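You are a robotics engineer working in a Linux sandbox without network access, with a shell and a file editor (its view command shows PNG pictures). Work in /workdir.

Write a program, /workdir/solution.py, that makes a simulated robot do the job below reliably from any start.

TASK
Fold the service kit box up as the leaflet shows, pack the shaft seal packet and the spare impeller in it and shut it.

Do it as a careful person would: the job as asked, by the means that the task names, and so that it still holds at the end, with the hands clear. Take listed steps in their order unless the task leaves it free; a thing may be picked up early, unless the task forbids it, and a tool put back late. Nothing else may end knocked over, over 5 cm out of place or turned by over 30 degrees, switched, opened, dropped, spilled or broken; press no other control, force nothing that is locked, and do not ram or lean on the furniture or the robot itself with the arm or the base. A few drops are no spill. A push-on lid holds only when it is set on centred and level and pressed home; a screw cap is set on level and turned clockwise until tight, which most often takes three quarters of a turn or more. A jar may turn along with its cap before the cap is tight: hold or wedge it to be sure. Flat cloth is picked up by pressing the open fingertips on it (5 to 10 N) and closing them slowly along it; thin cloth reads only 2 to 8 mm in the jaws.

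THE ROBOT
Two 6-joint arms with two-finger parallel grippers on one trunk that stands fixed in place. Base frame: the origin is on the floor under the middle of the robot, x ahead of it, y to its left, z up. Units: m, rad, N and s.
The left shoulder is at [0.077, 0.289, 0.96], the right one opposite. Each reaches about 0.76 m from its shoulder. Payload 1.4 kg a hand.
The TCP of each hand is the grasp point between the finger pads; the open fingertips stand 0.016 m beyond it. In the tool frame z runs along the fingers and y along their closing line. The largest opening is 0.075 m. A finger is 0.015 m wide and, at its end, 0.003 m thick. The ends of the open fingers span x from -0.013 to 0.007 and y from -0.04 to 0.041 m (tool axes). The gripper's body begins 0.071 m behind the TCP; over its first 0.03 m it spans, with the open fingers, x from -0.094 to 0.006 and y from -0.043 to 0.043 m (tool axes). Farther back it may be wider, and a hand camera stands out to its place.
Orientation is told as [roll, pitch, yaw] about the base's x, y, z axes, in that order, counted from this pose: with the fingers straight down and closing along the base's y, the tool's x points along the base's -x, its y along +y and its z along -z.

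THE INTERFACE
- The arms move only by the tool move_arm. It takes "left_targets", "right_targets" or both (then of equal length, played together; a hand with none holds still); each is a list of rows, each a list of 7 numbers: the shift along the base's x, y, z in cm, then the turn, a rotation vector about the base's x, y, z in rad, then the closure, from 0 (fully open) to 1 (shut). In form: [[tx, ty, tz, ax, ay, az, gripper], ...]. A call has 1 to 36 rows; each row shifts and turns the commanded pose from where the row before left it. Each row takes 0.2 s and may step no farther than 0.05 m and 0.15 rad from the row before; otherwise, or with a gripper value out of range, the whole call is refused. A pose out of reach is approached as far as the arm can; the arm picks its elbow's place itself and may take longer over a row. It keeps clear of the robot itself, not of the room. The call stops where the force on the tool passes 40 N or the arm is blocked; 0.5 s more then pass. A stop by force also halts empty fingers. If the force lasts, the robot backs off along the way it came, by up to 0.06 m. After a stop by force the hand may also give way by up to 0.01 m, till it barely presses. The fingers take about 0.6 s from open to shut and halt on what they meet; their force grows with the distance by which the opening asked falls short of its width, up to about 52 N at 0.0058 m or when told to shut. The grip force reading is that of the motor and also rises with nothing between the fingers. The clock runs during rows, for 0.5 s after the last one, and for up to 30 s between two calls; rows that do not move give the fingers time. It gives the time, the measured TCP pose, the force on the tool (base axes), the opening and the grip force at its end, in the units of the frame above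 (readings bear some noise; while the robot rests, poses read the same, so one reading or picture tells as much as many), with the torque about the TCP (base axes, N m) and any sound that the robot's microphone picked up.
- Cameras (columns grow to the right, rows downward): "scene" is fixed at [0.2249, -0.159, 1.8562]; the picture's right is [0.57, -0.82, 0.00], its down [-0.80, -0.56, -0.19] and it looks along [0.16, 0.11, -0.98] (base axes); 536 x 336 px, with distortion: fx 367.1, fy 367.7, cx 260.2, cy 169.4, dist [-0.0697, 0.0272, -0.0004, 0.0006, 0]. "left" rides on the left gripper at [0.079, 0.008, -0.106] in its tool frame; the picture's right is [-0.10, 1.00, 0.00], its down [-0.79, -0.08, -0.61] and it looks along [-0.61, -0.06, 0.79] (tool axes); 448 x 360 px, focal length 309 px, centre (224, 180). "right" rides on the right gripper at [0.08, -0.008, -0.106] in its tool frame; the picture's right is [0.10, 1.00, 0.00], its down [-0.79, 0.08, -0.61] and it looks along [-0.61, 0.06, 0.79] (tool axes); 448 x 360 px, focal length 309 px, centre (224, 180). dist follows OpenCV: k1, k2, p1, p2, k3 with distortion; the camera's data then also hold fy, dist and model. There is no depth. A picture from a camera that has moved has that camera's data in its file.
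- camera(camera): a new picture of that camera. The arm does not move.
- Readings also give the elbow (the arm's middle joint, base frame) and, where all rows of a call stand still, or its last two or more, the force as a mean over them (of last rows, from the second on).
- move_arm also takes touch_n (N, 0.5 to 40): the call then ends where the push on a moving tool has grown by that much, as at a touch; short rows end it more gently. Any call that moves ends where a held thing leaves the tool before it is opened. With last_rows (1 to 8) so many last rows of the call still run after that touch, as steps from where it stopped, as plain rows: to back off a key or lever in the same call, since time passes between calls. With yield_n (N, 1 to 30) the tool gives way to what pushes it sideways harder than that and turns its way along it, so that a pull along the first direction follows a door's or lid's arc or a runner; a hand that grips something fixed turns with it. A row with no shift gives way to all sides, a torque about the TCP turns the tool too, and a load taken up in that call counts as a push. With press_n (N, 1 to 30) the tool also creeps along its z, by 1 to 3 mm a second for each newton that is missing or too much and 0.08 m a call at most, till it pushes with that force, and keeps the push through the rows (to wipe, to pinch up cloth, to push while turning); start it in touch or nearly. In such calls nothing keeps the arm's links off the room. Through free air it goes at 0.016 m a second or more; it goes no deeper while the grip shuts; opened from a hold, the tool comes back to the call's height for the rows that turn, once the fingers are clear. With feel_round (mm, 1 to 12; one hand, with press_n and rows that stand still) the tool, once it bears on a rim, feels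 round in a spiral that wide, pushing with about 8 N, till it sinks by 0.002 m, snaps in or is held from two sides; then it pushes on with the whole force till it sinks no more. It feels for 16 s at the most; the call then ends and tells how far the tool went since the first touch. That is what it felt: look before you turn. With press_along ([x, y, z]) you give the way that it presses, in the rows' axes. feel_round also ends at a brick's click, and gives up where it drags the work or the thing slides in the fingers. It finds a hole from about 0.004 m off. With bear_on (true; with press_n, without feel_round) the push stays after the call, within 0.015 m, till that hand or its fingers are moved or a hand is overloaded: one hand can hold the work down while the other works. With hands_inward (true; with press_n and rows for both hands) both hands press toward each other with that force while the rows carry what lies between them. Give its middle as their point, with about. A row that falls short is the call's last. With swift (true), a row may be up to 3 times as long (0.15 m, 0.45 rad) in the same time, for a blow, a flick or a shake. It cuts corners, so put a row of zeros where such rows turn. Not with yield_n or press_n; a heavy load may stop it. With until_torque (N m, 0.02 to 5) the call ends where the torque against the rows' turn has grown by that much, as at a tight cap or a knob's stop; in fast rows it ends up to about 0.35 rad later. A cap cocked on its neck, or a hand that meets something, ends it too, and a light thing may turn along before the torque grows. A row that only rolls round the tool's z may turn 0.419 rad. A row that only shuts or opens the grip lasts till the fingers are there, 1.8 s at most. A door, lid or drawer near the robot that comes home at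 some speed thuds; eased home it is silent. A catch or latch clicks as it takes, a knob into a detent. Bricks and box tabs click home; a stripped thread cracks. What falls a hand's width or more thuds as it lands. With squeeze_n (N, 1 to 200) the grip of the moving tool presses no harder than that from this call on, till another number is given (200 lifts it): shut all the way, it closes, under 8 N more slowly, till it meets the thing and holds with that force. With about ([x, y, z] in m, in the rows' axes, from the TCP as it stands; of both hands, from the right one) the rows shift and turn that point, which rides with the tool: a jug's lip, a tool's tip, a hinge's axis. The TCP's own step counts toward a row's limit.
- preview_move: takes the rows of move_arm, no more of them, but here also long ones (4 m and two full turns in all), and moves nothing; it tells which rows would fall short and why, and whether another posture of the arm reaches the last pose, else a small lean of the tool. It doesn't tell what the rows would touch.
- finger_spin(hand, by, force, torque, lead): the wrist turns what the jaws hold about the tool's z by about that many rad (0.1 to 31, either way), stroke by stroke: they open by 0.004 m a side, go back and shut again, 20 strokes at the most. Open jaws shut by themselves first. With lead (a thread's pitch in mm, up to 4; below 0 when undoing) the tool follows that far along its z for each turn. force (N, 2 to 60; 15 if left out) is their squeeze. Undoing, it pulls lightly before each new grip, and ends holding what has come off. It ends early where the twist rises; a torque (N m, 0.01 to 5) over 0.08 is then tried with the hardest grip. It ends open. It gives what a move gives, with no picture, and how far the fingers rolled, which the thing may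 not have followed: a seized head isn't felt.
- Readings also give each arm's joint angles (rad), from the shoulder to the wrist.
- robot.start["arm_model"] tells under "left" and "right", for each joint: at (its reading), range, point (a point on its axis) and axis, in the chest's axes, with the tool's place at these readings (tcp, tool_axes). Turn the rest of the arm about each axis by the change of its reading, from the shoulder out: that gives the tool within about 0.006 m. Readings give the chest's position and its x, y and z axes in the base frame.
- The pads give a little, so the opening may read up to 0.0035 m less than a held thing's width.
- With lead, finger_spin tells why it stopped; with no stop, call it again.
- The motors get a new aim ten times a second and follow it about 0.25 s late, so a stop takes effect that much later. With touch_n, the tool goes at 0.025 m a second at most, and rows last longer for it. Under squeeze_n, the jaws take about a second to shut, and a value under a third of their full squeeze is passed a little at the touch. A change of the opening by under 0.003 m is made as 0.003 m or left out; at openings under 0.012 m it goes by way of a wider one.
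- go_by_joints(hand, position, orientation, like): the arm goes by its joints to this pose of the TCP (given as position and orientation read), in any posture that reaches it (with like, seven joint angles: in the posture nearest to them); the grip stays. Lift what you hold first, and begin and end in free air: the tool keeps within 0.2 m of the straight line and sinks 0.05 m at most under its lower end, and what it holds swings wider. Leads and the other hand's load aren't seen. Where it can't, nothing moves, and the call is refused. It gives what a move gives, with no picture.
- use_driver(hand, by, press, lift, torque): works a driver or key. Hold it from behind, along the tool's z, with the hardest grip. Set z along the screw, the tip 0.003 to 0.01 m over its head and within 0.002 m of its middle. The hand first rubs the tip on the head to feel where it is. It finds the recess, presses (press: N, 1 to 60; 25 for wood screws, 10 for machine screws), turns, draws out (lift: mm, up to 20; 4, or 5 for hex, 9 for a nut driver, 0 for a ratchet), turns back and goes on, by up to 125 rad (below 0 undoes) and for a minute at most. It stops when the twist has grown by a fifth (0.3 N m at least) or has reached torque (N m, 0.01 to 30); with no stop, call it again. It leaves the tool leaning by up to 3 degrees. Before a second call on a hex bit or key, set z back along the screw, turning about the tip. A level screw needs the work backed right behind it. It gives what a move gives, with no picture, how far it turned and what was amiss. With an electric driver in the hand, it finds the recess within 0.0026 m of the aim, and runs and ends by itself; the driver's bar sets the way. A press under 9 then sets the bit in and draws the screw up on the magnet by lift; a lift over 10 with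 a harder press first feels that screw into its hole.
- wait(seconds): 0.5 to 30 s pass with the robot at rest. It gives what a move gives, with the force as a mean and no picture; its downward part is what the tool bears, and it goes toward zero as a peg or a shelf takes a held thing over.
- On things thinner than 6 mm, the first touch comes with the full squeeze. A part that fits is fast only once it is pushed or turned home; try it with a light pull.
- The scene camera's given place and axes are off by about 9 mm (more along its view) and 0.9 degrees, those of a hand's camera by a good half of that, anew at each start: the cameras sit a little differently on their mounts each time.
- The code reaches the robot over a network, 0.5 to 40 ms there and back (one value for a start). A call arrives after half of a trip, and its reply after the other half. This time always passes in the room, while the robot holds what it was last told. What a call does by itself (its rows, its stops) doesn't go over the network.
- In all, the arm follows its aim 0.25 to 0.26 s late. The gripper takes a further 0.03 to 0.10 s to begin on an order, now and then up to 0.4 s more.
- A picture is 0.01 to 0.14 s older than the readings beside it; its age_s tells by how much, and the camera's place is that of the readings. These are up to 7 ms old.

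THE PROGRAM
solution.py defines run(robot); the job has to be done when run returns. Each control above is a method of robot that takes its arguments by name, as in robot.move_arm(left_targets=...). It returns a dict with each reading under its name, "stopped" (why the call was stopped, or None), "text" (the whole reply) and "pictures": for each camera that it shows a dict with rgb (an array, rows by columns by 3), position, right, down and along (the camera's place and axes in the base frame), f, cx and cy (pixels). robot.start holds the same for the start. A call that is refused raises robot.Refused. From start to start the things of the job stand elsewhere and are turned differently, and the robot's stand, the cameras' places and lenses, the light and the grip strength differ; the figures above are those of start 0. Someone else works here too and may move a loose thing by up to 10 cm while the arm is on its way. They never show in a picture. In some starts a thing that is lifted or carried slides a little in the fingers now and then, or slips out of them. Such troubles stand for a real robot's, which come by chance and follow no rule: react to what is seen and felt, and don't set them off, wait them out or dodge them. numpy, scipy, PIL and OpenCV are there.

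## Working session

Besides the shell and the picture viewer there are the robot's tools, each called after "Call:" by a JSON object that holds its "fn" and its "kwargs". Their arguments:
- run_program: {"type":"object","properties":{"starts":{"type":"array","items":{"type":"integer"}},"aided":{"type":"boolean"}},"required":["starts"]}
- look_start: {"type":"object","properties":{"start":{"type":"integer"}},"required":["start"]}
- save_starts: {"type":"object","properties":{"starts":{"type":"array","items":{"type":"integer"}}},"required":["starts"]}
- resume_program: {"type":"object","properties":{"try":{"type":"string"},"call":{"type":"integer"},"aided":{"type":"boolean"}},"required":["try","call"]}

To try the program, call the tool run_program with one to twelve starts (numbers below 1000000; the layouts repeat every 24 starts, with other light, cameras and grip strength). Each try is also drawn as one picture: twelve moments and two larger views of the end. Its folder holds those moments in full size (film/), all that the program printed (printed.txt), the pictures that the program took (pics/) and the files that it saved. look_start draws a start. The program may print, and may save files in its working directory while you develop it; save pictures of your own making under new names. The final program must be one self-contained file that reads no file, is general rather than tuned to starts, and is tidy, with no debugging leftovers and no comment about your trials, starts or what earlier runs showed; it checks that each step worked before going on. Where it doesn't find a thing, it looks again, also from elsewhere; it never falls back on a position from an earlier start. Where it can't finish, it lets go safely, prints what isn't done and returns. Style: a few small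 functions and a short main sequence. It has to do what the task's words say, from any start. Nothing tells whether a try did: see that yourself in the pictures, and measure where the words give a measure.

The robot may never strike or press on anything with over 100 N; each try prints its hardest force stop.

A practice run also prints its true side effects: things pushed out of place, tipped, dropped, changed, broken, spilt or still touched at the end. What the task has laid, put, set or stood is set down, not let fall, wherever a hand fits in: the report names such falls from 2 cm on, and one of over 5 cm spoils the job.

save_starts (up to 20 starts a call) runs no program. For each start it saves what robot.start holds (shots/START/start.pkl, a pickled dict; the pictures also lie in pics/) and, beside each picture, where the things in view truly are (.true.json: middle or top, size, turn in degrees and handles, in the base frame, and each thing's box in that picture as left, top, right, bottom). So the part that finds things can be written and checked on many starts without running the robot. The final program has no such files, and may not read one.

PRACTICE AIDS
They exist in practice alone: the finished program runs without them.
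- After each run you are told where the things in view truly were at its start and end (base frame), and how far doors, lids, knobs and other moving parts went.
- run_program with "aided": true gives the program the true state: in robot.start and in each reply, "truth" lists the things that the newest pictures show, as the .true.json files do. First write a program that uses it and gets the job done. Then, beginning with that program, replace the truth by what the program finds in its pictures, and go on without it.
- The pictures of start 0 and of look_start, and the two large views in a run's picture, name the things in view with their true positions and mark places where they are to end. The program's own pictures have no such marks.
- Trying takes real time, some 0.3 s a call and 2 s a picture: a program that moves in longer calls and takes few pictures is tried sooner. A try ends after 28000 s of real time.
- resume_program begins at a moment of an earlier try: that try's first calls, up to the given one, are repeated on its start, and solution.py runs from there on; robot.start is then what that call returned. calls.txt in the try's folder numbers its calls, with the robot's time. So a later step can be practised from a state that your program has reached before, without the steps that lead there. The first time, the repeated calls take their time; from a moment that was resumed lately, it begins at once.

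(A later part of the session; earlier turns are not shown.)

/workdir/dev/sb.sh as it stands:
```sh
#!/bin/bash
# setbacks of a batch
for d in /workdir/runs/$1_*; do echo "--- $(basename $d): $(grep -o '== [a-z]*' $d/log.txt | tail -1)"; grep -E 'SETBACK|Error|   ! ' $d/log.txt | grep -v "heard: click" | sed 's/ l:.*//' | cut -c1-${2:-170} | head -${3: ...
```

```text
truly, at the start (base frame, m): service kit box middle [0.512, 0.149, 0.741], turned 35.0 degrees; shaft seal packet middle [0.584, -0.113, 0.749], turned -133.0 degrees; service kit box inside top [0.511, 0.151, 0.743], turned 35.0 degrees; spare impeller middle [0.399, -0.137, 0.748], turned 58.0 degrees; service kit box left back ear middle [0.36, 0.17, 0.741], turned to 0.0 degrees (shut 90.0, open 0.0); service kit box left side middle [0.418, 0.085, 0.741], turned to -0.0 degrees (shut 90.0, open 0.0); service kit box left lid wing middle [0.311, 0.26, 0.741], turned to 0.0 degrees (shut 90.0, open 0.0); service kit box back wall middle [0.453, 0.235, 0.741], turned to -0.0 degrees (shut 90.0, open 0.0); service kit box lid middle [0.398, 0.315, 0.741], turned to -0.0 degrees (shut 90.0, open 0.0); service kit box left front ear middle [0.477, 0.001, 0.741], turned to -0.0 degrees (shut 90.0, open 0.0); service kit box lid flap middle [0.345, 0.392, 0.741], turned to 0.0 degrees (shut 90.0, open 0.0); service kit box front wall middle [0.57, 0.064, 0.741], turned to -0.0 degrees (shut 90.0, open 0.0); service kit box right back ear middle [0.547, 0.298, 0.741], turned to 0.0 degrees (shut 90.0, open 0.0); service kit box wall top middle [0.587, 0.04, 0.741], turned to -0.0 degrees (shut 90.0, open 0.0); service kit box right lid wing middle [0.48, 0.376, 0.741], turned to 0.0 degrees (shut 90.0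, open 0.0); service kit box right side middle [0.605, 0.214, 0.741], turned to -0.0 degrees (shut 90.0, open 0.0)
truly, at the end (base frame, m): service kit box middle [0.565, -0.064, 0.742], turned 28.0 degrees; service kit box inside top [0.565, -0.063, 0.743], turned 28.0 degrees; spare impeller middle [0.416, -0.264, 0.748], turned 45.0 degrees; service kit box right lid wing middle [0.56, 0.165, 0.742], turned to 0.0 degrees (shut 90.0, open 0.0); service kit box lid middle [0.471, 0.114, 0.741], turned to 0.0 degrees (shut 90.0, open 0.0); service kit box lid flap middle [0.434, 0.182, 0.763], turned to 73.4 degrees (shut 90.0, open 0.0); service kit box left lid wing middle [0.379, 0.068, 0.741], turned to 0.0 degrees (shut 90.0, open 0.0); service kit box back wall middle [0.517, 0.027, 0.742], turned to -0.0 degrees (shut 90.0, open 0.0); service kit box left back ear middle [0.48, -0.025, 0.767], turned to 87.2 degrees (shut 90.0, open 0.0); service kit box right back ear middle [0.581, 0.029, 0.768], turned to 87.3 degrees (shut 90.0, open 0.0); service kit box left side middle [0.49, -0.104, 0.768], turned to 91.3 degrees (shut 90.0, open 0.0); service kit box right side middle [0.642, -0.023, 0.768], turned to 89.1 degrees (shut 90.0, open 0.0); service kit box inner wall middle [0.598, -0.126, 0.769], turned to 98.0 degrees (shut 90.0, open 0.0); service kit box wall top middle [0.6, -0.129, 0.795], turned to 81.1 degrees (shut 90.0, open 0.0); service kit box right front ear middle [0.651, -0.102, 0.768], turned to 89.6 degrees (shut 90.0, open 0.0); leaflet middle [0.815, 0.066, 0.873], turned -92.0 degrees
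truly, parts that move: service kit box left back ear turns from 90 (shut) to 0 (open) degrees: 0 at the start, -50.9 to 146.7 on the way, 87.2 at the end; service kit box left side turns from 90 (shut) to 0 (open) degrees: -0 at the start, -0.1 to 152.7 on the way, 91.3 at the end; service kit box left lid wing turns from 90 (shut) to 0 (open) degrees: 0 at the start, 0 to 0.2 on the way, 0 at the end; service kit box back wall turns from 90 (shut) to 0 (open) degrees: -0 at the start, -2 to 0.4 on the way, -0 at the end; service kit box lid turns from 90 (shut) to 0 (open) degrees: -0 at the start, -0.5 to 3.1 on the way, 0 at the end; service kit box left front ear turns from 90 (shut) to 0 (open) degrees: -0 at the start, -50.9 to 147.9 on the way, 89.6 at the end; service kit box lid flap turns from 90 (shut) to 0 (open) degrees: 0 at the start, 0 to 128.1 on the way, 73.4 at the end; service kit box front wall turns from 90 (shut) to 0 (open) degrees: -0 at the start, -0 to 90.5 on the way, 89.5 at the end

start 2043: the program ran to its end; ended at 1276 s after 604 calls; force stops 0; side effects: none; picture: runs/137_start2043/film.png
truly, at the start (base frame, m): service kit box middle [0.377, 0.13, 0.741], turned 60.0 degrees; shaft seal packet middle [0.538, -0.136, 0.749], turned -14.0 degrees; service kit box inside top [0.376, 0.13, 0.743], turned 60.0 degrees; spare impeller middle [0.641, -0.002, 0.748], turned -165.0 degrees; service kit box right back ear middle [0.344, 0.278, 0.741], turned to 0.0 degrees (shut 90.0, open 0.0); service kit box back wall middle [0.287, 0.181, 0.741], turned to -0.0 degrees (shut 90.0, open 0.0); service kit box right side middle [0.433, 0.228, 0.741], turned to -0.0 degrees (shut 90.0, open 0.0); service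 kit box right lid wing middle [0.25, 0.319, 0.741], turned to 0.0 degrees (shut 90.0, open 0.0); service kit box lid middle [0.202, 0.229, 0.741], turned to 0.0 degrees (shut 90.0, open 0.0); service kit box left back ear middle [0.232, 0.082, 0.741], turned to 0.0 degrees (shut 90.0, open 0.0); service kit box left lid wing middle [0.149, 0.141, 0.741], turned to 0.0 degrees (shut 90.0, open 0.0); service kit box left side middle [0.321, 0.031, 0.741], turned to -0.0 degrees (shut 90.0, open 0.0); service kit box right front ear middle [0.522, 0.177, 0.741], turned to -0.0 degrees (shut 90.0, open 0.0); service kit box front wall middle [0.467, 0.079, 0.741], turned to -0.0 degrees (shut 90.0, open 0.0); service kit box lid flap middle [0.121, 0.275, 0.741], turned to 0.0 degrees (shut 90.0, open 0.0); service kit box wall top middle [0.493, 0.064, 0.741], turned to -0.0 degrees (shut 90.0, open 0.0)
truly, at the end (base frame, m): service kit box middle [0.428, 0.059, 0.741], turned 11.0 degrees; shaft seal packet middle [0.454, 0.065, 0.752], turned 10.0 degrees; service kit box inside top [0.427, 0.061, 0.743], turned 11.0 degrees; spare impeller middle [0.392, 0.052, 0.751], turned -178.0 degrees; leaflet middle [0.589, 0.451, 0.873], turned -30.0 degrees; service kit box wall top middle [0.441, -0.013, 0.795], turned to 81.3 degrees (shut 90.0, open 0.0); service kit box left back ear middle [0.358, 0.121, 0.768], turned to 89.5 degrees (shut 90.0, open 0.0); service kit box front wall middle [0.442, -0.016, 0.768], turned to 89.5 degrees (shut 90.0, open 0.0); service kit box inner wall middle [0.441, -0.009, 0.769], turned to 97.9 degrees (shut 90.0, open 0.0); service kit box back wall middle [0.413, 0.136, 0.768], turned to 87.6 degrees (shut 90.0, open 0.0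); service kit box lid flap middle [0.44, -0.005, 0.772], turned to 87.2 degrees (shut 90.0, open 0.0); service kit box left side middle [0.343, 0.043, 0.768], turned to 89.9 degrees (shut 90.0, open 0.0); service kit box right back ear middle [0.47, 0.142, 0.768], turned to 89.5 degrees (shut 90.0, open 0.0); service kit box right front ear middle [0.498, -0.002, 0.768], turned to 89.6 degrees (shut 90.0, open 0.0); service kit box lid middle [0.426, 0.066, 0.794], turned to 92.5 degrees (shut 90.0, open 0.0)
truly, parts that move: service kit box right back ear turns from 90 (shut) to 0 (open) degrees: 0 at the start, -41.3 to 147.2 on the way, 89.5 at the end; service kit box back wall turns from 90 (shut) to 0 (open) degrees: -0 at the start, -1.2 to 90.5 on the way, 87.6 at the end; service kit box right side turns from 90 (shut) to 0 (open) degrees: -0 at the start, -0 to 150.1 on the way, 89.6 at the end; service kit box right lid wing turns from 90 (shut) to 0 (open) degrees: 0 at the start, 0 to 168.9 on the way, 96.8 at the end; service kit box lid turns from 90 (shut) to 0 (open) degrees: 0 at the start, -0.6 to 92.9 on the way, 92.5 at the end; service kit box left back ear turns from 90 (shut) to 0 (open) degrees: 0 at the start, -38.9 to 148.5 on the way, 89.5 at the end; service kit box left lid wing turns from 90 (shut) to 0 (open) degrees: 0 at the start, 0 to 156.9 on the way, 90.4 at the end; service kit box left side turns from 90 (shut) to 0 (open) degrees: -0 at the start, -0 to 149.5 on the way, 89.9 at the end

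start 2044: the program ran to its end; ended at 1392 s after 629 calls; force stops 0; side effects: none; picture: runs/137_start2044/film.png
truly, at the start (base frame, m): service kit box middle [0.439, 0.086, 0.741], turned 70.0 degrees; shaft seal packet middle [0.528, -0.173, 0.749], turned 122.0 degrees; service kit box inside top [0.437, 0.086, 0.743], turned 70.0 degrees; spare impeller middle [0.729, -0.173, 0.748], turned -75.0 degrees; service kit box back wall middle [0.342, 0.121, 0.741], turned to -0.0 degrees (shut 90.0, open 0.0); service kit box lid middle [0.25, 0.154, 0.741], turned to -0.0 degrees (shut 90.0, open 0.0); service kit box left back ear middle [0.304, 0.014, 0.741], turned to 0.0 degrees (shut 90.0, open 0.0); service kit box left lid wing middle [0.212, 0.059, 0.741], turned to 0.0 degrees (shut 90.0, open 0.0); service kit box right back ear middle [0.381, 0.227, 0.741], turned to 0.0 degrees (shut 90.0, open 0.0); service kit box right lid wing middle [0.281, 0.252, 0.741], turned to 0.0 degrees (shut 90.0, open 0.0); service kit box lid flap middle [0.162, 0.186, 0.741], turned to -0.0 degrees (shut 90.0, open 0.0); service kit box left side middle [0.4, -0.021, 0.741], turned to -0.0 degrees (shut 90.0, open 0.0); service kit box right side middle [0.477, 0.192, 0.741], turned to -0.0 degrees (shut 90.0, open 0.0); service kit box front wall middle [0.536, 0.05, 0.741], turned to -0.0 degrees (shut 90.0, open 0.0); service kit box left front ear middle [0.497, -0.056, 0.741], turned to -0.0 degrees (shut 90.0, open 0.0); service kit box right front ear middle [0.574, 0.157, 0.741], turned to -0.0 degrees (shut 90.0, open 0.0)
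truly, at the end (base frame, m): service kit box middle [0.414, 0.029, 0.741], turned 11.0 degrees; shaft seal packet middle [0.444, 0.038, 0.752], turned -169.0 degrees; service kit box inside top [0.413, 0.03, 0.743], turned 11.0 degrees; spare impeller middle [0.375, 0.023, 0.751], turned -75.0 degrees; service kit box wall top middle [0.428, -0.044, 0.795], turned to 80.9 degrees (shut 90.0, open 0.0); service kit box front wall middle [0.428, -0.047, 0.768], turned to 89.5 degrees (shut 90.0, open 0.0); service kit box inner wall middle [0.427, -0.04, 0.769], turned to 98.2 degrees (shut 90.0, open 0.0); service kit box lid flap middle [0.426, -0.035, 0.77], turned to 86.6 degrees (shut 90.0, open 0.0); service kit box left side middle [0.329, 0.012, 0.768], turned to 90.2 degrees (shut 90.0, open 0.0); service kit box left back ear middle [0.344, 0.09, 0.768], turned to 89.5 degrees (shut 90.0, open 0.0); service kit box right front ear middle [0.484, -0.033, 0.768], turned to 89.6 degrees (shut 90.0, open 0.0); service kit box back wall middle [0.399, 0.105, 0.768], turned to 87.7 degrees (shut 90.0, open 0.0); service kit box lid middle [0.412, 0.036, 0.793], turned to 93.2 degrees (shut 90.0, open 0.0); service kit box right back ear middle [0.456, 0.112, 0.768], turned to 89.5 degrees (shut 90.0, open 0.0); leaflet middle [0.651, 0.378, 0.873], turned -28.0 degrees
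truly, parts that move: service kit box back wall turns from 90 (shut) to 0 (open) degrees: -0 at the start, -1.1 to 90.5 on the way, 87.7 at the end; service kit box lid turns from 90 (shut) to 0 (open) degrees: -0 at the start, -0.6 to 93.2 on the way, 93.2 at the end; service kit box left back ear turns from 90 (shut) to 0 (open) degrees: 0 at the start, -49.6 to 147 on the way, 89.5 at the end; service kit box left lid wing turns from 90 (shut) to 0 (open) degrees: 0 at the start, 0 to 165.8 on the way, 95 at the end; service kit box right back ear turns from 90 (shut) to 0 (open) degrees: 0 at the start, -55.4 to 147.4 on the way, 89.5 at the end; service kit box right lid wing turns from 90 (shut) to 0 (open) degrees: 0 at the start, 0 to 164 on the way, 94.5 at the end; service kit box lid flap turns from 90 (shut) to 0 (open) degrees: -0 at the start, -0 to 119.6 on the way, 86.6 at the end; service kit box left side turns from 90 (shut) to 0 (open) degrees: -0 at the start, -0 to 152.3 on the way, 90.2 at the end

start 2045: the program ran to its end; ended at 1235 s after 604 calls; force stops 0; side effects: none; picture: runs/137_start2045/film.png
truly, at the start (base frame, m): service kit box middle [0.399, 0.084, 0.741], turned 22.0 degrees; shaft seal packet middle [0.713, 0.063, 0.749], turned -166.0 degrees; service kit box inside top [0.398, 0.086, 0.743], turned 22.0 degrees; spare impeller middle [0.543, -0.14, 0.748], turned 6.0 degrees; service kit box lid flap middle [0.288, 0.357, 0.741], turned to 0.0 degrees (shut 90.0, open 0.0); service kit box lid middle [0.323, 0.271, 0.741], turned to 0.0 degrees (shut 90.0, open 0.0); leaflet middle [0.541, 0.438, 0.873], turned -33.0 degrees; service kit box right lid wing middle [0.417, 0.312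, 0.741], turned to 0.0 degrees (shut 90.0, open 0.0); service kit box left lid wing middle [0.227, 0.235, 0.741], turned to 0.0 degrees (shut 90.0, open 0.0); service kit box back wall middle [0.36, 0.18, 0.741], turned to -0.0 degrees (shut 90.0, open 0.0); service kit box right back ear middle [0.465, 0.222, 0.741], turned to 0.0 degrees (shut 90.0, open 0.0); service kit box left back ear middle [0.256, 0.137, 0.741], turned to 0.0 degrees (shut 90.0, open 0.0)
truly, at the end (base frame, m): service kit box middle [0.407, 0.034, 0.741], turned 11.0 degrees; shaft seal packet middle [0.439, 0.039, 0.752], turned -171.0 degrees; service kit box inside top [0.407, 0.036, 0.743], turned 11.0 degrees; spare impeller middle [0.367, 0.028, 0.751], turned -6.0 degrees; leaflet middle [0.541, 0.438, 0.873], turned -33.0 degrees; service kit box wall top middle [0.421, -0.038, 0.795], turned to 85.9 degrees (shut 90.0, open 0.0); service kit box front wall middle [0.421, -0.042, 0.768], turned to 89.5 degrees (shut 90.0, open 0.0); service kit box inner wall middle [0.42, -0.034, 0.769], turned to 93.3 degrees (shut 90.0, open 0.0); service kit box lid flap middle [0.419, -0.03, 0.774], turned to 87.8 degrees (shut 90.0, open 0.0); service kit box left back ear middle [0.337, 0.096, 0.768], turned to 89.5 degrees (shut 90.0, open 0.0); service kit box back wall middle [0.393, 0.11, 0.768], turned to 87.6 degrees (shut 90.0, open 0.0); service kit box left side middle [0.322, 0.018, 0.768], turned to 89.9 degrees (shut 90.0, open 0.0); service kit box left lid wing middle [0.325, 0.022, 0.775], turned to 88.1 degrees (shut 90.0, open 0.0); service kit box right front ear middle [0.477, -0.028, 0.768], turned to 89.6 degrees (shut 90.0, open 0.0); service kit box right back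 ear middle [0.45, 0.117, 0.768], turned to 89.5 degrees (shut 90.0, open 0.0); service kit box lid middle [0.406, 0.041, 0.795], turned to 91.9 degrees (shut 90.0, open 0.0)
truly, parts that move: service kit box lid flap turns from 90 (shut) to 0 (open) degrees: 0 at the start, 0 to 136.2 on the way, 87.8 at the end; service kit box lid turns from 90 (shut) to 0 (open) degrees: 0 at the start, -0.6 to 92.2 on the way, 91.9 at the end; service kit box right lid wing turns from 90 (shut) to 0 (open) degrees: 0 at the start, 0 to 172 on the way, 99 at the end; service kit box left lid wing turns from 90 (shut) to 0 (open) degrees: 0 at the start, 0 to 150.4 on the way, 88.1 at the end; service kit box back wall turns from 90 (shut) to 0 (open) degrees: -0 at the start, -3.1 to 90.5 on the way, 87.6 at the end; service kit box right back ear turns from 90 (shut) to 0 (open) degrees: 0 at the start, -41.3 to 147 on the way, 89.5 at the end; service kit box left back ear turns from 90 (shut) to 0 (open) degrees: 0 at the start, -45.4 to 147.5 on the way, 89.5 at the end; service kit box left side turns from 90 (shut) to 0 (open) degrees: -0 at the start, -0 to 151.1 on the way, 89.9 at the end

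start 2046: the program ran to its end; ended at 1281 s after 630 calls; force stops 0; side effects: none; picture: runs/137_start2046/film.png
truly, at the start (base frame, m): service kit box middle [0.407, 0.17, 0.741], turned 81.0 degrees; shaft seal packet middle [0.667, 0.104, 0.749], turned -34.0 degrees; service kit box inside top [0.405, 0.17, 0.743], turned 81.0 degrees; spare impeller middle [0.67, -0.059, 0.748], turned 103.0 degrees; service kit box right back ear middle [0.323, 0.297, 0.741], turned to 0.0 degrees (shut 90.0, open 0.0); service kit box back wall middle [0.305, 0.185, 0.741], turned to -0.0 degrees (shut 90.0, open 0.0); service kit box right lid wing middle [0.22, 0.302, 0.741], turned to 0.0 degrees (shut 90.0, open 0.0); service kit box lid middle [0.208, 0.2, 0.741], turned to -0.0 degrees (shut 90.0, open 0.0); service kit box right side middle [0.424, 0.281, 0.741], turned to -0.0 degrees (shut 90.0, open 0.0); service kit box left back ear middle [0.288, 0.074, 0.741], turned to 0.0 degrees (shut 90.0, open 0.0); service kit box left lid wing middle [0.189, 0.1, 0.741], turned to 0.0 degrees (shut 90.0, open 0.0); service kit box left side middle [0.39, 0.058, 0.741], turned to -0.0 degrees (shut 90.0, open 0.0); service kit box right front ear middle [0.525, 0.266, 0.741], turned to -0.0 degrees (shut 90.0, open 0.0); service kit box front wall middle [0.509, 0.154, 0.741], turned to -0.0 degrees (shut 90.0, open 0.0); service kit box wall top middle [0.538, 0.149, 0.741], turned to -0.0 degrees (shut 90.0, open 0.0); service kit box left front ear middle [0.491, 0.042, 0.741], turned to -0.0 degrees (shut 90.0, open 0.0)
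truly, at the end (base frame, m): service kit box middle [0.424, 0.05, 0.741], turned 9.0 degrees; shaft seal packet middle [0.456, 0.055, 0.752], turned 7.0 degrees; service kit box inside top [0.424, 0.052, 0.743], turned 9.0 degrees; spare impeller middle [0.378, 0.042, 0.751], turned 63.0 degrees; service kit box wall top middle [0.435, -0.023, 0.795], turned to 82.2 degrees (shut 90.0, open 0.0); service kit box left back ear middle [0.356, 0.114, 0.768], turned to 89.5 degrees (shut 90.0, open 0.0); service kit box front wall middle [0.435, -0.026, 0.768], turned to 89.5 degrees (shut 90.0, open 0.0); service kit box inner wall middle [0.434, -0.019, 0.769], turned to 97.0 degrees (shut 90.0, open 0.0); service kit box lid flap middle [0.434, -0.014, 0.773], turned to 87.4 degrees (shut 90.0, open 0.0); service kit box back wall middle [0.413, 0.127, 0.768], turned to 87.6 degrees (shut 90.0, open 0.0); service kit box right front ear middle [0.492, -0.014, 0.768], turned to 89.6 degrees (shut 90.0, open 0.0); service kit box right back ear middle [0.47, 0.131, 0.768], turned to 89.5 degrees (shut 90.0, open 0.0); service kit box left side middle [0.338, 0.037, 0.768], turned to 89.6 degrees (shut 90.0, open 0.0); service kit box lid middle [0.423, 0.057, 0.795], turned to 92.3 degrees (shut 90.0, open 0.0)
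truly, parts that move: service kit box right back ear turns from 90 (shut) to 0 (open) degrees: 0 at the start, -39.1 to 147.6 on the way, 89.5 at the end; service kit box back wall turns from 90 (shut) to 0 (open) degrees: -0 at the start, -1.1 to 90.5 on the way, 87.6 at the end; service kit box right lid wing turns from 90 (shut) to 0 (open) degrees: 0 at the start, 0 to 172 on the way, 99.4 at the end; service kit box lid turns from 90 (shut) to 0 (open) degrees: -0 at the start, -0.6 to 92.4 on the way, 92.3 at the end; service kit box right side turns from 90 (shut) to 0 (open) degrees: -0 at the start, -0 to 149.5 on the way, 89.6 at the end; service kit box left back ear turns from 90 (shut) to 0 (open) degrees: 0 at the start, -46.4 to 148 on the way, 89.5 at the end; service kit box left lid wing turns from 90 (shut) to 0 (open) degrees: 0 at the start, 0 to 164.6 on the way, 94.6 at the end; service kit box left side turns from 90 (shut) to 0 (open) degrees: -0 at the start, -0 to 151.4 on the way, 89.6 at the end

start 2047: the program ran to its end; ended at 1260 s after 620 calls; force stops 0; side effects: none; picture: runs/137_start2047/film.png
truly, at the start (base frame, m): service kit box middle [0.505, 0.152, 0.741], turned 30.0 degrees; shaft seal packet middle [0.485, -0.172, 0.749], turned 76.0 degrees; service kit box inside top [0.504, 0.154, 0.743], turned 30.0 degrees; spare impeller middle [0.357, -0.129, 0.748], turned -65.0 degrees; service kit box left back ear middle [0.356, 0.185, 0.741], turned to 0.0 degrees (shut 90.0, open 0.0); service kit box left lid wing middle [0.314, 0.279, 0.741], turned to 0.0 degrees (shut 90.0, open 0.0); service kit box back wall middle [0.453, 0.242, 0.741], turned to -0.0 degrees (shut 90.0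, open 0.0); service kit box lid middle [0.405, 0.327, 0.741], turned to 0.0 degrees (shut 90.0, open 0.0); service kit box left side middle [0.406, 0.096, 0.741], turned to -0.0 degrees (shut 90.0, open 0.0); service kit box lid flap middle [0.358, 0.408, 0.741], turned to 0.0 degrees (shut 90.0, open 0.0); service kit box right lid wing middle [0.492, 0.381, 0.741], turned to 0.0 degrees (shut 90.0, open 0.0); service kit box right back ear middle [0.552, 0.297, 0.741], turned to 0.0 degrees (shut 90.0, open 0.0); service kit box right side middle [0.603, 0.208, 0.741], turned to -0.0 degrees (shut 90.0, open 0.0); service kit box left front ear middle [0.457, 0.007, 0.741], turned to -0.0 degrees (shut 90.0, open 0.0); service kit box front wall middle [0.556, 0.063, 0.741], turned to -0.0 degrees (shut 90.0, open 0.0); service kit box wall top middle [0.571, 0.037, 0.741], turned to -0.0 degrees (shut 90.0, open 0.0)
truly, at the end (base frame, m): service kit box middle [0.421, 0.055, 0.741], turned 10.0 degrees; shaft seal packet middle [0.454, 0.06, 0.752], turned 10.0 degrees; service kit box inside top [0.421, 0.056, 0.743], turned 10.0 degrees; spare impeller middle [0.38, 0.046, 0.751], turned -50.0 degrees; service kit box wall top middle [0.433, -0.018, 0.794], turned to 91.0 degrees (shut 90.0, open 0.0); service kit box front wall middle [0.434, -0.021, 0.768], turned to 89.5 degrees (shut 90.0, open 0.0); service kit box left back ear middle [0.353, 0.118, 0.768], turned to 89.5 degrees (shut 90.0, open 0.0); service kit box inner wall middle [0.433, -0.014, 0.768], turned to 88.3 degrees (shut 90.0, open 0.0); service kit box lid flap middle [0.432, -0.01, 0.774], turned to 87.9 degrees (shut 90.0, open 0.0); service kit box back wall middle [0.408, 0.131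, 0.768], turned to 87.6 degrees (shut 90.0, open 0.0); service kit box left side middle [0.336, 0.04, 0.768], turned to 89.7 degrees (shut 90.0, open 0.0); service kit box right front ear middle [0.49, -0.008, 0.768], turned to 89.6 degrees (shut 90.0, open 0.0); service kit box left lid wing middle [0.34, 0.045, 0.775], turned to 90.8 degrees (shut 90.0, open 0.0); service kit box right back ear middle [0.466, 0.137, 0.768], turned to 89.5 degrees (shut 90.0, open 0.0); service kit box lid middle [0.42, 0.062, 0.795], turned to 91.8 degrees (shut 90.0, open 0.0)
truly, parts that move: service kit box left back ear turns from 90 (shut) to 0 (open) degrees: 0 at the start, -46 to 147.1 on the way, 89.5 at the end; service kit box left lid wing turns from 90 (shut) to 0 (open) degrees: 0 at the start, 0 to 158.3 on the way, 90.8 at the end; service kit box back wall turns from 90 (shut) to 0 (open) degrees: -0 at the start, -1.2 to 90.5 on the way, 87.6 at the end; service kit box lid turns from 90 (shut) to 0 (open) degrees: 0 at the start, -0.6 to 92.2 on the way, 91.8 at the end; service kit box left side turns from 90 (shut) to 0 (open) degrees: -0 at the start, -0 to 151.3 on the way, 89.7 at the end; service kit box lid flap turns from 90 (shut) to 0 (open) degrees: 0 at the start, 0 to 133.7 on the way, 87.9 at the end; service kit box right lid wing turns from 90 (shut) to 0 (open) degrees: 0 at the start, 0 to 172 on the way, 98.4 at the end; service kit box right back ear turns from 90 (shut) to 0 (open) degrees: 0 at the start, -49.6 to 145.3 on the way, 89.5 at the end
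```

```bash
cd /workdir; sh dev/sb.sh 137 200 14
```

```text
--- 137_start1400: == shut
387 SETBACK a flap could not be lifted
526 SETBACK the back wall does not stay up
559 SETBACK the back wall does not stay up
592 SETBACK the back wall does not stay up
625 SETBACK the back wall does not stay up
658 SETBACK the back wall does not stay up
--- 137_start1403: == shut
   ! 289 ['stopped in row 9 (right hand): the held thing left the tool; the commanded pose is now the measured one']
   ! 406 ['right hand out of reach, approached as far as the arm can: row 3 (row 3: the arm would meet the other arm; short by 0.009 m and 0.017 rad)']
406 SETBACK a move fell short
   ! 422 ['right hand out of reach, approached as far as the arm can: row 3 (row 3: the arm would meet the other arm; short by 0.01 m and 0.017 rad)']
422 SETBACK a move fell short
   ! 440 ['stopped in row 21 (left hand): the arm was blocked (hand on something outside); the commanded pose is now the measured one']
440 SETBACK a move was cut short: stopped in row 21 (left hand): the arm was blocked (hand on something outside); the commanded pose is now the measured one
557 SETBACK the box's outline is not to be seen
572 SETBACK the box's outline is not to be seen
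584 SETBACK the box's outline is not to be seen
596 SETBACK the box's outline is not to be seen
--- 137_start1406: == shut
104 SETBACK a flap could not be lifted
513 SETBACK the back wall does not stay up
546 SETBACK the back wall does not stay up
--- 137_start1409: == shut
142 SETBACK a flap could not be lifted
   ! 313 ['stopped in row 2 (right hand): the held thing left the tool; the commanded pose is now the measured one']
   ! 314 ['stopped in row 2 (right hand): the held thing left the tool; the commanded pose is now the measured one']
   ! 316 ['stopped in row 9 (right hand): the held thing left the tool; the commanded pose is now the measured one']
512 SETBACK the box's outline is not to be seen
524 SETBACK the box's outline is not to be seen
536 SETBACK the box's outline is not to be seen
548 SETBACK the box's outline is not to be seen
560 SETBACK the box's outline is not to be seen
629 SETBACK the back wall does not stay up
662 SETBACK the back wall does not stay up
695 SETBACK the back wall does not stay up
728 SETBACK the back wall does not stay up
761 SETBACK the back wall does not stay up
--- 137_start2040: == shut
--- 137_start2041: == 
129 SETBACK a flap could not be lifted
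360 SETBACK a flap could not be lifted
594 SETBACK the lid has sprung open
601 SETBACK the box's outline is not to be seen
615 SETBACK the box is not where it was
671 SETBACK the lid is not to be seen
679 SETBACK the box's outline is not to be seen
683 SETBACK the back is not to be seen
691 SETBACK the box's outline is not to be seen
695 SETBACK the back is not to be seen
703 SETBACK the box's outline is not to be seen
707 SETBACK the back is not to be seen
--- 137_start2042: == 
   ! 39 ['stopped in row 9 (right hand): the force on the tool passed its limit at 40 N (the readings are from after the stop); the commanded pose is now the measured one']
39 SETBACK a move was cut short: stopped in row 9 (right hand): the force on the tool passed its limit at 40 N (the readings are from after the stop); the commanded pose is now the measured one
   ! 63 ['stopped in row 6 (right hand): the held thing left the tool; the commanded pose is now the measured one']
63 SETBACK a move was cut short: stopped in row 6 (right hand): the held thing left the tool; the commanded pose is now the measured one
   ! 340 ['stopped in row 1 (right hand): the held thing left the tool; the commanded pose is now the measured one']
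   ! 456 ['stopped in row 21 (left hand): the arm was blocked (hand on something outside); the commanded pose is now the measured one']
456 SETBACK a move was cut short: stopped in row 21 (left hand): the arm was blocked (hand on something outside); the commanded pose is now the measured one
   ! 471 ['stopped in row 21 (left hand): the arm was blocked (hand on something outside); the commanded pose is now the measured one']
471 SETBACK a move was cut short: stopped in row 21 (left hand): the arm was blocked (hand on something outside); the commanded pose is now the measured one
   ! 488 ['stopped in row 21 (left hand): the arm was blocked (hand on the other arm); the commanded pose is now the measured one']
488 SETBACK a move was cut short: stopped in row 21 (left hand): the arm was blocked (hand on the other arm); the commanded pose is now the measured one
   ! 503 ['stopped in row 21 (left hand): the arm was blocked (hand on something outside); the commanded pose is now the measured one']
503 SETBACK a move was cut short: stopped in row 21 (left hand): the arm was blocked (hand on something outside); the commanded pose is now the measured one
   ! 518 ['stopped in row 21 (left hand): the arm was blocked (hand on something outside); the commanded pose is now the measured one']
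--- 137_start2043: == shut
   ! 288 ['stopped in row 9 (right hand): the held thing left the tool; the commanded pose is now the measured one']
424 SETBACK the wing- does not stay folded
--- 137_start2044: == shut
   ! 274 ['stopped in row 5 (right hand): the held thing left the tool; the commanded pose is now the measured one']
   ! 276 ['stopped in row 12 (right hand): the held thing left the tool; the commanded pose is now the measured one']
342 SETBACK a flap could not be lifted
422 SETBACK a flap could not be lifted
--- 137_start2045: == shut
521 SETBACK the impeller is not in the jaws
   ! 530 ['stopped in row 5 (right hand): the held thing left the tool; the commanded pose is now the measured one']
530 SETBACK a move was cut short: stopped in row 5 (right hand): the held thing left the tool; the commanded pose is now the measured one
--- 137_start2046: == shut
414 SETBACK a flap could not be lifted
--- 137_start2047: == shut
37 SETBACK the packet is not in the jaws
416 SETBACK a flap could not be lifted
```

```bash
cd /workdir; awk '/== back/{f=1} f' runs/137_start2041/log.txt | cut -c1-240 | head -90
```

```text
519 == back box[424  41 741] 8 t0 be-=88 s-=90 bk=41 w-=84 ld=0 fe-=90 fr=90 be+=88 tp=84 s+=89 fl=71 w+=98 fe+=90 in=95 | est[421.8  44.3 741.6   9. ] s-=90 s+=90 fe-=90 fe+=90 be-=90 be+=89 fr=88 tp=91 in=90 bk=39 ld=3 fl=79 w-=86 w+=99
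carry packet right 1.1 [  62.4 -305.2    1.6] [ 2.6  0.1 -9.7] [33.9  3.   4.6] [-9.7  0.  -2.6]
see packet right [ 526.3 -247.9] 12 0.84
carry packet right 1.1 [  59.5 -304.8    1.6] [ 2.6  0.1 -9.7] [33.9  3.   4.6] [-9.7  0.  -2.6]
522 down r:52,-308,-4 P0,0,-1 w74.9 g0
523 gripped r:56,-306,-3 P-0,0,1 w49.1 g17
look right 0.74 [-0.8 -0.7 -0.1]
525 carried r:34,3,78 P1,0,-2 w49.1 g17
527 set r:29,0,3 P0,0,-2 w49.1 g17
peer right 0.87 [210  12]
look right 0.89 [-1.1  0.3  0.1]
inside packet [39.3  2.7 -1.6] 0.86 -1
532 == pk box[424  43 741] 8 t0 be-=88 s-=90 bk=40 w-=84 fe-=90 fr=90 be+=88 tp=84 s+=89 fl=71 w+=98 fe+=90 in=95 | est[420.   44.  741.6   9. ] s-=90 s+=91 fe-=90 fe+=90 be-=90 be+=91 fr=90 tp=90 in=90 bk=38 ld=3 fl=79 w-=86 w+=99
carry impeller right 1.05 [ 132.5 -398.     2.1] [ 3.3 -0.9 -9.4] [-41.5   3.    5.1] [-9.4  0.  -3.4]
see impeller right [ 602.7 -329.4] 0 0.64
carry impeller right 1.05 [ 124.6 -397.9    2.1] [ 3.3 -0.9 -9.4] [-41.5   3.    5.1] [-9.4  0.  -3.4]
535 down r:117,-398,-3 P1,0,-1 w74.9 g0
536 gripped r:122,-400,-3 P-1,0,1 w53.0 g16
look right 0.96 [ 0.9  0.6 -0.1]
538 carried r:-46,0,77 P0,0,-0 w53.0 g16
540 set r:-47,-1,5 P1,1,-5 w53.0 g17
peer right 0.99 [210   0]
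look right 0.88 [0.8 0.2 0. ]
inside impeller [-44.5  -2.6  -1.5] 0.83 -9
545 == pi box[424  43 741] 8 t0 be-=88 s-=90 bk=40 w-=84 fe-=90 fr=90 be+=88 tp=84 s+=89 fl=71 w+=98 fe+=90 in=95 | est[421.7  44.7 741.5   8.9] s-=90 s+=92 fe-=90 fe+=90 be-=90 be+=90 fr=89 tp=89 in=90 bk=38 ld=3 fl=79 w-=86 w+=99
left 0.95 (0, 180, 0)
right 0.96 (0, 0, 0)
look right 0.85 [-0.7 -0.6 -0. ]
look left 0.88 [ 0.3  0.  -0.1]
551 swept [  0.  222.8 113.8] [0. 0. 0.] l:2,224,113 P-0,-1,-2 w0.0 g0
551 swept [  0.  -78.1  43. ] [0. 0. 0.] r:0,-81,43 P0,1,-1 w0.0 g0
552 swept [  0.  192.7 141.4] [-0.1 -0.1 -0. ] l:1,194,142 P-0,-1,-2 w0.0 g0 bk=52
552 swept [  0.  -78.1  43. ] [0.  0.2 0. ] r:0,-80,43 P-0,1,-1 w0.0 g0
553 swept [  0.  163.6 159.2] [-0.1 -0.1 -0. ] l:-0,163,159 P-0,-1,-1 w0.0 g0 bk=61 ld=2
553 swept [  0.  -78.1  43. ] [0.  0.1 0. ] r:-0,-77,43 P0,0,0 w0.0 g0
554 swept [  0.  131.9 171.6] [-0.  -0.   0.1] l:-1,131,171 P-0,-1,0 w0.0 g0 bk=70 ld=4
554 swept [  0.  -78.1  43. ] [0. 0. 0.] r:2,-77,43 P-0,0,0 w0.0 g0
555 swept [  0.  101.9 178. ] [-0.1  0.2  0.3] l:1,100,176 P-0,-1,-0 w0.0 g0 bk=80 ld=5 be+=89
555 swept [  0.  -78.1  43. ] [ 0.  -0.1  0. ] r:2,-77,43 P-0,0,0 w0.0 g0
556 swept [  0.   78.1 179.6] [-0.1  0.3  0.4] l:0,77,178 P-0,-1,-1 w0.0 g0 bk=87
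556 swept [  0.  -78.1  43. ] [ 0.  -0.2  0. ] r:2,-77,43 P-0,0,0 w0.0 g0
557 swept [  0.   68.3 166.3] [-0.3  0.4  0.3] l:1,67,167 P-0,-1,-1 w0.0 g0 bk=90 ld=6
557 swept [  0.  -78.1  43. ] [ 0.  -0.4  0. ] r:2,-77,43 P-0,0,0 w0.0 g0
558 swept [  0.   57.7 150.8] [-0.3  0.4  0.4] l:0,58,150 P-1,-2,-2 w0.0 g0 ld=11 be+=90
558 swept [  0.  -78.1  43. ] [ 0.  -0.5  0. ] r:2,-77,43 P-0,0,0 w0.0 g0
559 swept [  0.   48.9 135. ] [-0.2  0.3  0.7] l:-0,50,133 P-0,-2,-2 w0.0 g0 ld=19
559 swept [  0.  -78.1  43. ] [ 0.  -0.7  0. ] r:2,-77,43 P-0,1,0 w0.0 g0
560 swept [  0.   43.7 119.8] [-0.1  0.1  0.9] l:-1,46,118 P-0,-2,-2 w0.0 g0 be-=90 ld=26
560 swept [  0.  -78.1  43. ] [ 0.  -0.8  0. ] r:2,-77,43 P-0,0,0 w0.0 g0
561 swept [  0.   40.8 106.4] [-0.1  0.2  1.1] l:0,40,105 P-0,-2,-2 w0.0 g0 ld=36
561 swept [  0.  -78.1  43. ] [ 0.  -0.9  0. ] r:2,-77,43 P-0,0,0 w0.0 g0
562 swept [ 0.  40.2 95.8] [-0.2  0.2  0.6] l:1,39,100 P0,-2,-4 w0.0 g0 ld=40
562 swept [  0.  -78.1  43. ] [ 0.  -0.9  0. ] r:2,-78,42 P-0,-0,1 w0.0 g0
563 swept [ 0.  40.2 95.8] [-0.2  0.3  0.1] l:1,39,100 P-0,-2,-6 w0.0 g0
563 swept [  0.  -78.1  43. ] [ 0. -1.  0.] r:3,-78,42 P-0,-0,0 w0.0 g0
564 swept [ 0.  40.2 95.8] [-0.3  0.4 -0.4] l:1,40,100 P-0,-2,-6 w0.0 g0
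564 swept [  0.  -78.1  43. ] [ 0. -1.  0.] r:3,-78,42 P-0,-0,0 w0.0 g0
564 held r:3,-78,42 P-0,-0,0 w0.0 g0
566 swept [ 0.  40.2 95.8] [0. 0. 0.] l:1,40,99 P-0,-3,-7 w0.0 g0 w-=82 fl=76
566 swept [  0.  -43.4 145.2] [0. 0. 0.] r:1,-56,142 P-0,3,-2 w40.0 g1
567 swept [ 0.  40.4 89.2] [-0.1  0.  -1.2] l:1,40,99 P0,-3,-8 w0.0 g1
567 swept [  0.  -43.4 145.2] [-0.1  1.2  0.4] r:1,-56,142 P-0,3,-1 w40.0 g1
568 swept [ 0.  41.9 81.7] [-0.2 -0.2 -2.6] l:1,44,93 P0,-5,-12 w0.3 g1
568 swept [  0.  -43.4 145.2] [-0.3  2.3  0.8] r:1,-55,142 P-0,4,-1 w40.0 g1
569 swept [ 0.  41.9 81.7] [-0.3 -0.4 -3. ] l:2,45,91 P0,-5,-14 w0.3 g1 fl=80
569 swept [  0.  -58.5 120.7] [-0.4  1.9 -1.4] r:2,-55,138 P0,4,-4 w40.0 g2
570 swept [ 0.  41.9 81.7] [-0.3 -0.5 -2.9] l:2,45,91 P0,-5,-14 w0.3 g1 w-=80 fl=95
570 swept [  0.  -65.6 103.7] [-0.4  0.6 -2.9] r:2,-55,132 P0,4,-12 w40.0 g1
571 swept [ 0.  41.9 81.7] [-0.3 -0.6 -2.9] l:1,45,91 P-0,-5,-14 w0.3 g1 s-=89 w-=78
571 swept [  0.  -65.6 103.7] [-0.3 -0.1 -3. ] r:2,-56,131 P0,3,-13 w40.3 g2
572 swept [ 0.  41.9 81.7] [-0.3 -0.6 -2.9] l:1,45,90 P-0,-5,-14 w0.3 g1
572 swept [  0.  -65.6 103.7] [-0.2 -0.4 -3. ] r:2,-56,131 P0,2,-14 w40.3 g2
572 held r:2,-56,131 P0,2,-14 w40.3 g2
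573 swept [ 0.  53.1 88. ] [0. 0. 0.] l:2,51,90 P-0,0,-1 w0.0 g0
573 swept [  0.  -65.6 103.7] [0. 0. 0.] r:2,-56,132 P0,2,-11 w40.3 g2
574 swept [  0.  108.1  83. ] [-0.1 -0.1  0.1] l:1,109,82 P0,-0,0 w0.0 g0
574 swept [  0.  -65.6 103.7] [-0.2 -0.7 -2.9] r:2,-56,132 P0,2,-11 w40.3 g2
575 swept [  0.  108.1  43. ] [-0.2 -0.1  0.2] l:1,109,42 P-0,-0,0 w0.0 g0 be-=88 bk=61 ld=24 be+=88
575 swept [  0.  -65.6 103.7] [-0.   0.5 -0.9] r:-2,-79,88 P-1,1,-3 w39.8 g0
576 swept [ 0.  88.1 43. ] [-0.5 -0.4  0.5] l:3,91,41 P-0,-2,-2 w0.0 g0 box[424  35 741] 6 t0 bk=64 ld=23
576 swept [  0.  -65.6 103.7] [0.3 1.2 0.8] r:-3,-73,90 P-0,1,-0 w39.8 g0
577 swept [ 0.  78.1 43. ] [-0.5 -0.5  0.5] l:-0,79,42 P-0,-1,-0 w0.0 g0 box[423  23 741] 6 t0
577 swept [  0.  -65.6 103.7] [0.6 1.5 2.2] r:-3,-69,92 P0,1,0 w39.8 g0
578 swept [ 0.  78.1 43. ] [-0.5 -0.6  0.5] l:-0,79,42 P-0,-1,-1 w0.0 g0
578 swept [  0.  -65.6 103.7] [0.4 1.3 2.7] r:2,-66,97 P-0,1,1 w39.8 g0
579 swept [ 0.  78.1 43. ] [-0.5 -0.6  0.5] l:-0,79,42 P-0,-1,-0 w0.0 g0
579 swept [  0.  -65.6 103.7] [0.2 0.9 2.8] r:1,-64,99 P-0,0,0 w39.8 g0
580 swept [ 0.  78.1 43. ] [-0.5 -0.7  0.5] l:-0,78,42 P-0,-1,0 w0.0 g0
580 swept [  0.  -64.9 100.1] [0.1 0.7 2.9] r:1,-62,98 P-0,1,-0 w39.8 g0
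581 swept [ 0.  78.1 43. ] [-0.5 -0.4  0.5] l:0,75,43 P-0,-1,1 w0.0 g0 box[424  18 742] 5 t0 fl=80
```

```bash
cd /workdir; awk '/== flap/{f=1} f' runs/137_start2042/log.txt | cut -c1-260 | head -64
```

```text
437 == flap box[493   7 742] 21 t0 be-=87 s-=90 fe-=90 fl=74 fr=90 be+=88 tp=81 s+=89 fe+=90 in=98 | est[484.9  18.3 744.5  22.1] s-=89 s+=89 fe-=90 fe+=90 be-=90 be+=89 fr=89 tp=90 in=90 fl=76
bring wing- [484.9  18.3  22.1] [559.6 -49.9  29. ]
see packet scene [ 395.7 -199.5] 44 0.0
see impeller scene [ 380.9 -205. ] 0 0.0
slide right 1.35 [-86.5   9.6  26.5] [ 43.6 -91.3   0. ] 7
look right 0.79 [-1.4 -1.1  0.3]
443 nipped r:-87,11,23 P-0,-0,0 w2.4 g25 box[490   5 742] 21 t0
444 hold r:-87,10,23 P-0,-0,0 w2.4 g25
445 slid r:-44,-93,28 P0,-0,-1 w2.4 g25 box[562 -63 746] 28 t1
look right 0.73 [-0.9 -5.3 -0.1]
share 1.54 right (-8, 0, -6, -28) hold [ 80.  235.    6.5] [ 1.5 -5.7 -8.1] [-2.1  7.8 -5.9]
look left 0.91 [-0.9  0.7  0.1]
452 hold l:75,237,1 P0,0,-15 w75.0 g0 box[562 -63 742] 28 t0
look right 0.87 [0.3 5.1 0.3]
455 at edge r:-123,205,-0 P6,0,-3 w75.0 g0
   ! 456 ['stopped in row 21 (left hand): the arm was blocked (hand on something outside); the commanded pose is now the measured one']
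456 SETBACK a move was cut short: stopped in row 21 (left hand): the arm was blocked (hand on something outside); the commanded pose is now the measured one l:79,227,6 P0,-0,-0 w75.0 g0 box[565 -63 742] 28 t0
again [711.7 -84.6 740. ] 39.78256573967241 0.0
peer right 0.86 [270.   0.]
coarse 0.0 look right 0.76 [ 4.4 -2.4  0.5]
measure wing- 0
share 1.57 right (-8, 0, -6, -28) hold [ 80.  235.    6.5] [ 1.5 -5.7 -8.1] [-2.1  7.8 -5.9]
look left 0.92 [-0.4 -0.6 -0.1]
467 hold l:76,238,1 P0,-0,-16 w75.0 g0
look right 0.81 [-1.3  3.  -0.2]
470 at edge r:-124,204,0 P6,0,-3 w75.0 g0
   ! 471 ['stopped in row 21 (left hand): the arm was blocked (hand on something outside); the commanded pose is now the measured one']
471 SETBACK a move was cut short: stopped in row 21 (left hand): the arm was blocked (hand on something outside); the commanded pose is now the measured one l:81,229,7 P0,-0,-0 w75.0 g0
again [703.9 -72.3 740. ] 39.994738001234495 0.0
peer left 0.83 [90. 12.]
coarse 0.0 look left 0.97 [ 3.7 -0.1  0.4]
measure wing- 0
share 1.33 right (-20, 0, -6, -28) hold [ 80.  220.    6.5] [-0.  -5.9 -8.1] [ 0.   8.1 -5.9]
look left 0.93 [ 0.5 -1.4 -0.1]
482 hold l:75,224,-0 P0,-0,-17 w75.0 g0
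look right 0.86 [-0.6  0.3 -0.1]
485 at edge r:-124,193,-0 P5,-0,-2 w75.0 g0
486 lifted 9 -50 r:-54,191,45 P0,-0,-0 w74.9 g0
487 at edge r:-124,192,-0 P6,0,-4 w75.0 g0
   ! 488 ['stopped in row 21 (left hand): the arm was blocked (hand on the other arm); the commanded pose is now the measured one']
488 SETBACK a move was cut short: stopped in row 21 (left hand): the arm was blocked (hand on the other arm); the commanded pose is now the measured one l:81,217,7 P0,-0,-0 w75.0 g0 box[569 -63 741] 29 t0
again [717.  -83.1 740. ] 40.208152328405205 0.0
peer left 0.92 [75.  0.]
coarse 0.0 look left 0.91 [1.7 0.2 0.1]
measure wing- 0
share 1.43 right (-20, 0, -12, -8) hold [ 80.  235.    6.5] [ 1.5 -5.7 -8.1] [-2.1  7.8 -5.9]
look left 0.96 [-0.7 -1.7 -0.1]
499 hold l:76,239,1 P1,-1,-17 w75.0 g0
look right 0.89 [1.  1.1 0. ]
502 at edge r:-125,191,0 P5,0,-3 w75.0 g0
   ! 503 ['stopped in row 21 (left hand): the arm was blocked (hand on something outside); the commanded pose is now the measured one']
503 SETBACK a move was cut short: stopped in row 21 (left hand): the arm was blocked (hand on something outside); the commanded pose is now the measured one l:81,233,7 P0,-0,-0 w75.0 g0 box[577 -62 742] 30 t0
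again [712.  -76.2 740. ] 40.25288792687413 0.0
peer left 0.95 [90.  0.]
coarse 0.0 look left 0.96 [7.7 2.2 1.5]
measure wing- 1
share 1.76 right (-20, 0, -12, -28) hold [ 80.  235.    6.5] [ 1.5 -5.7 -8.1] [-2.1  7.8 -5.9]
look left 0.91 [-0.2 -1.6 -0.1]
514 hold l:76,237,1 P0,-0,-16 w75.0 g0
look right 0.89 [0.1 1.2 0.1]
517 at edge r:-124,192,0 P6,1,-4 w75.0 g0
   ! 518 ['stopped in row 21 (left hand): the arm was blocked (hand on something outside); the commanded pose is now the measured one']
518 SETBACK a move was cut short: stopped in row 21 (left hand): the arm was blocked (hand on something outside); the commanded pose is now the measured one l:81,231,7 P0,-0,-0 w75.0 g0 box[584 -61 742] 32 t0
again [725.2 -94.9 740. ] 39.72438189013812 0.0
```

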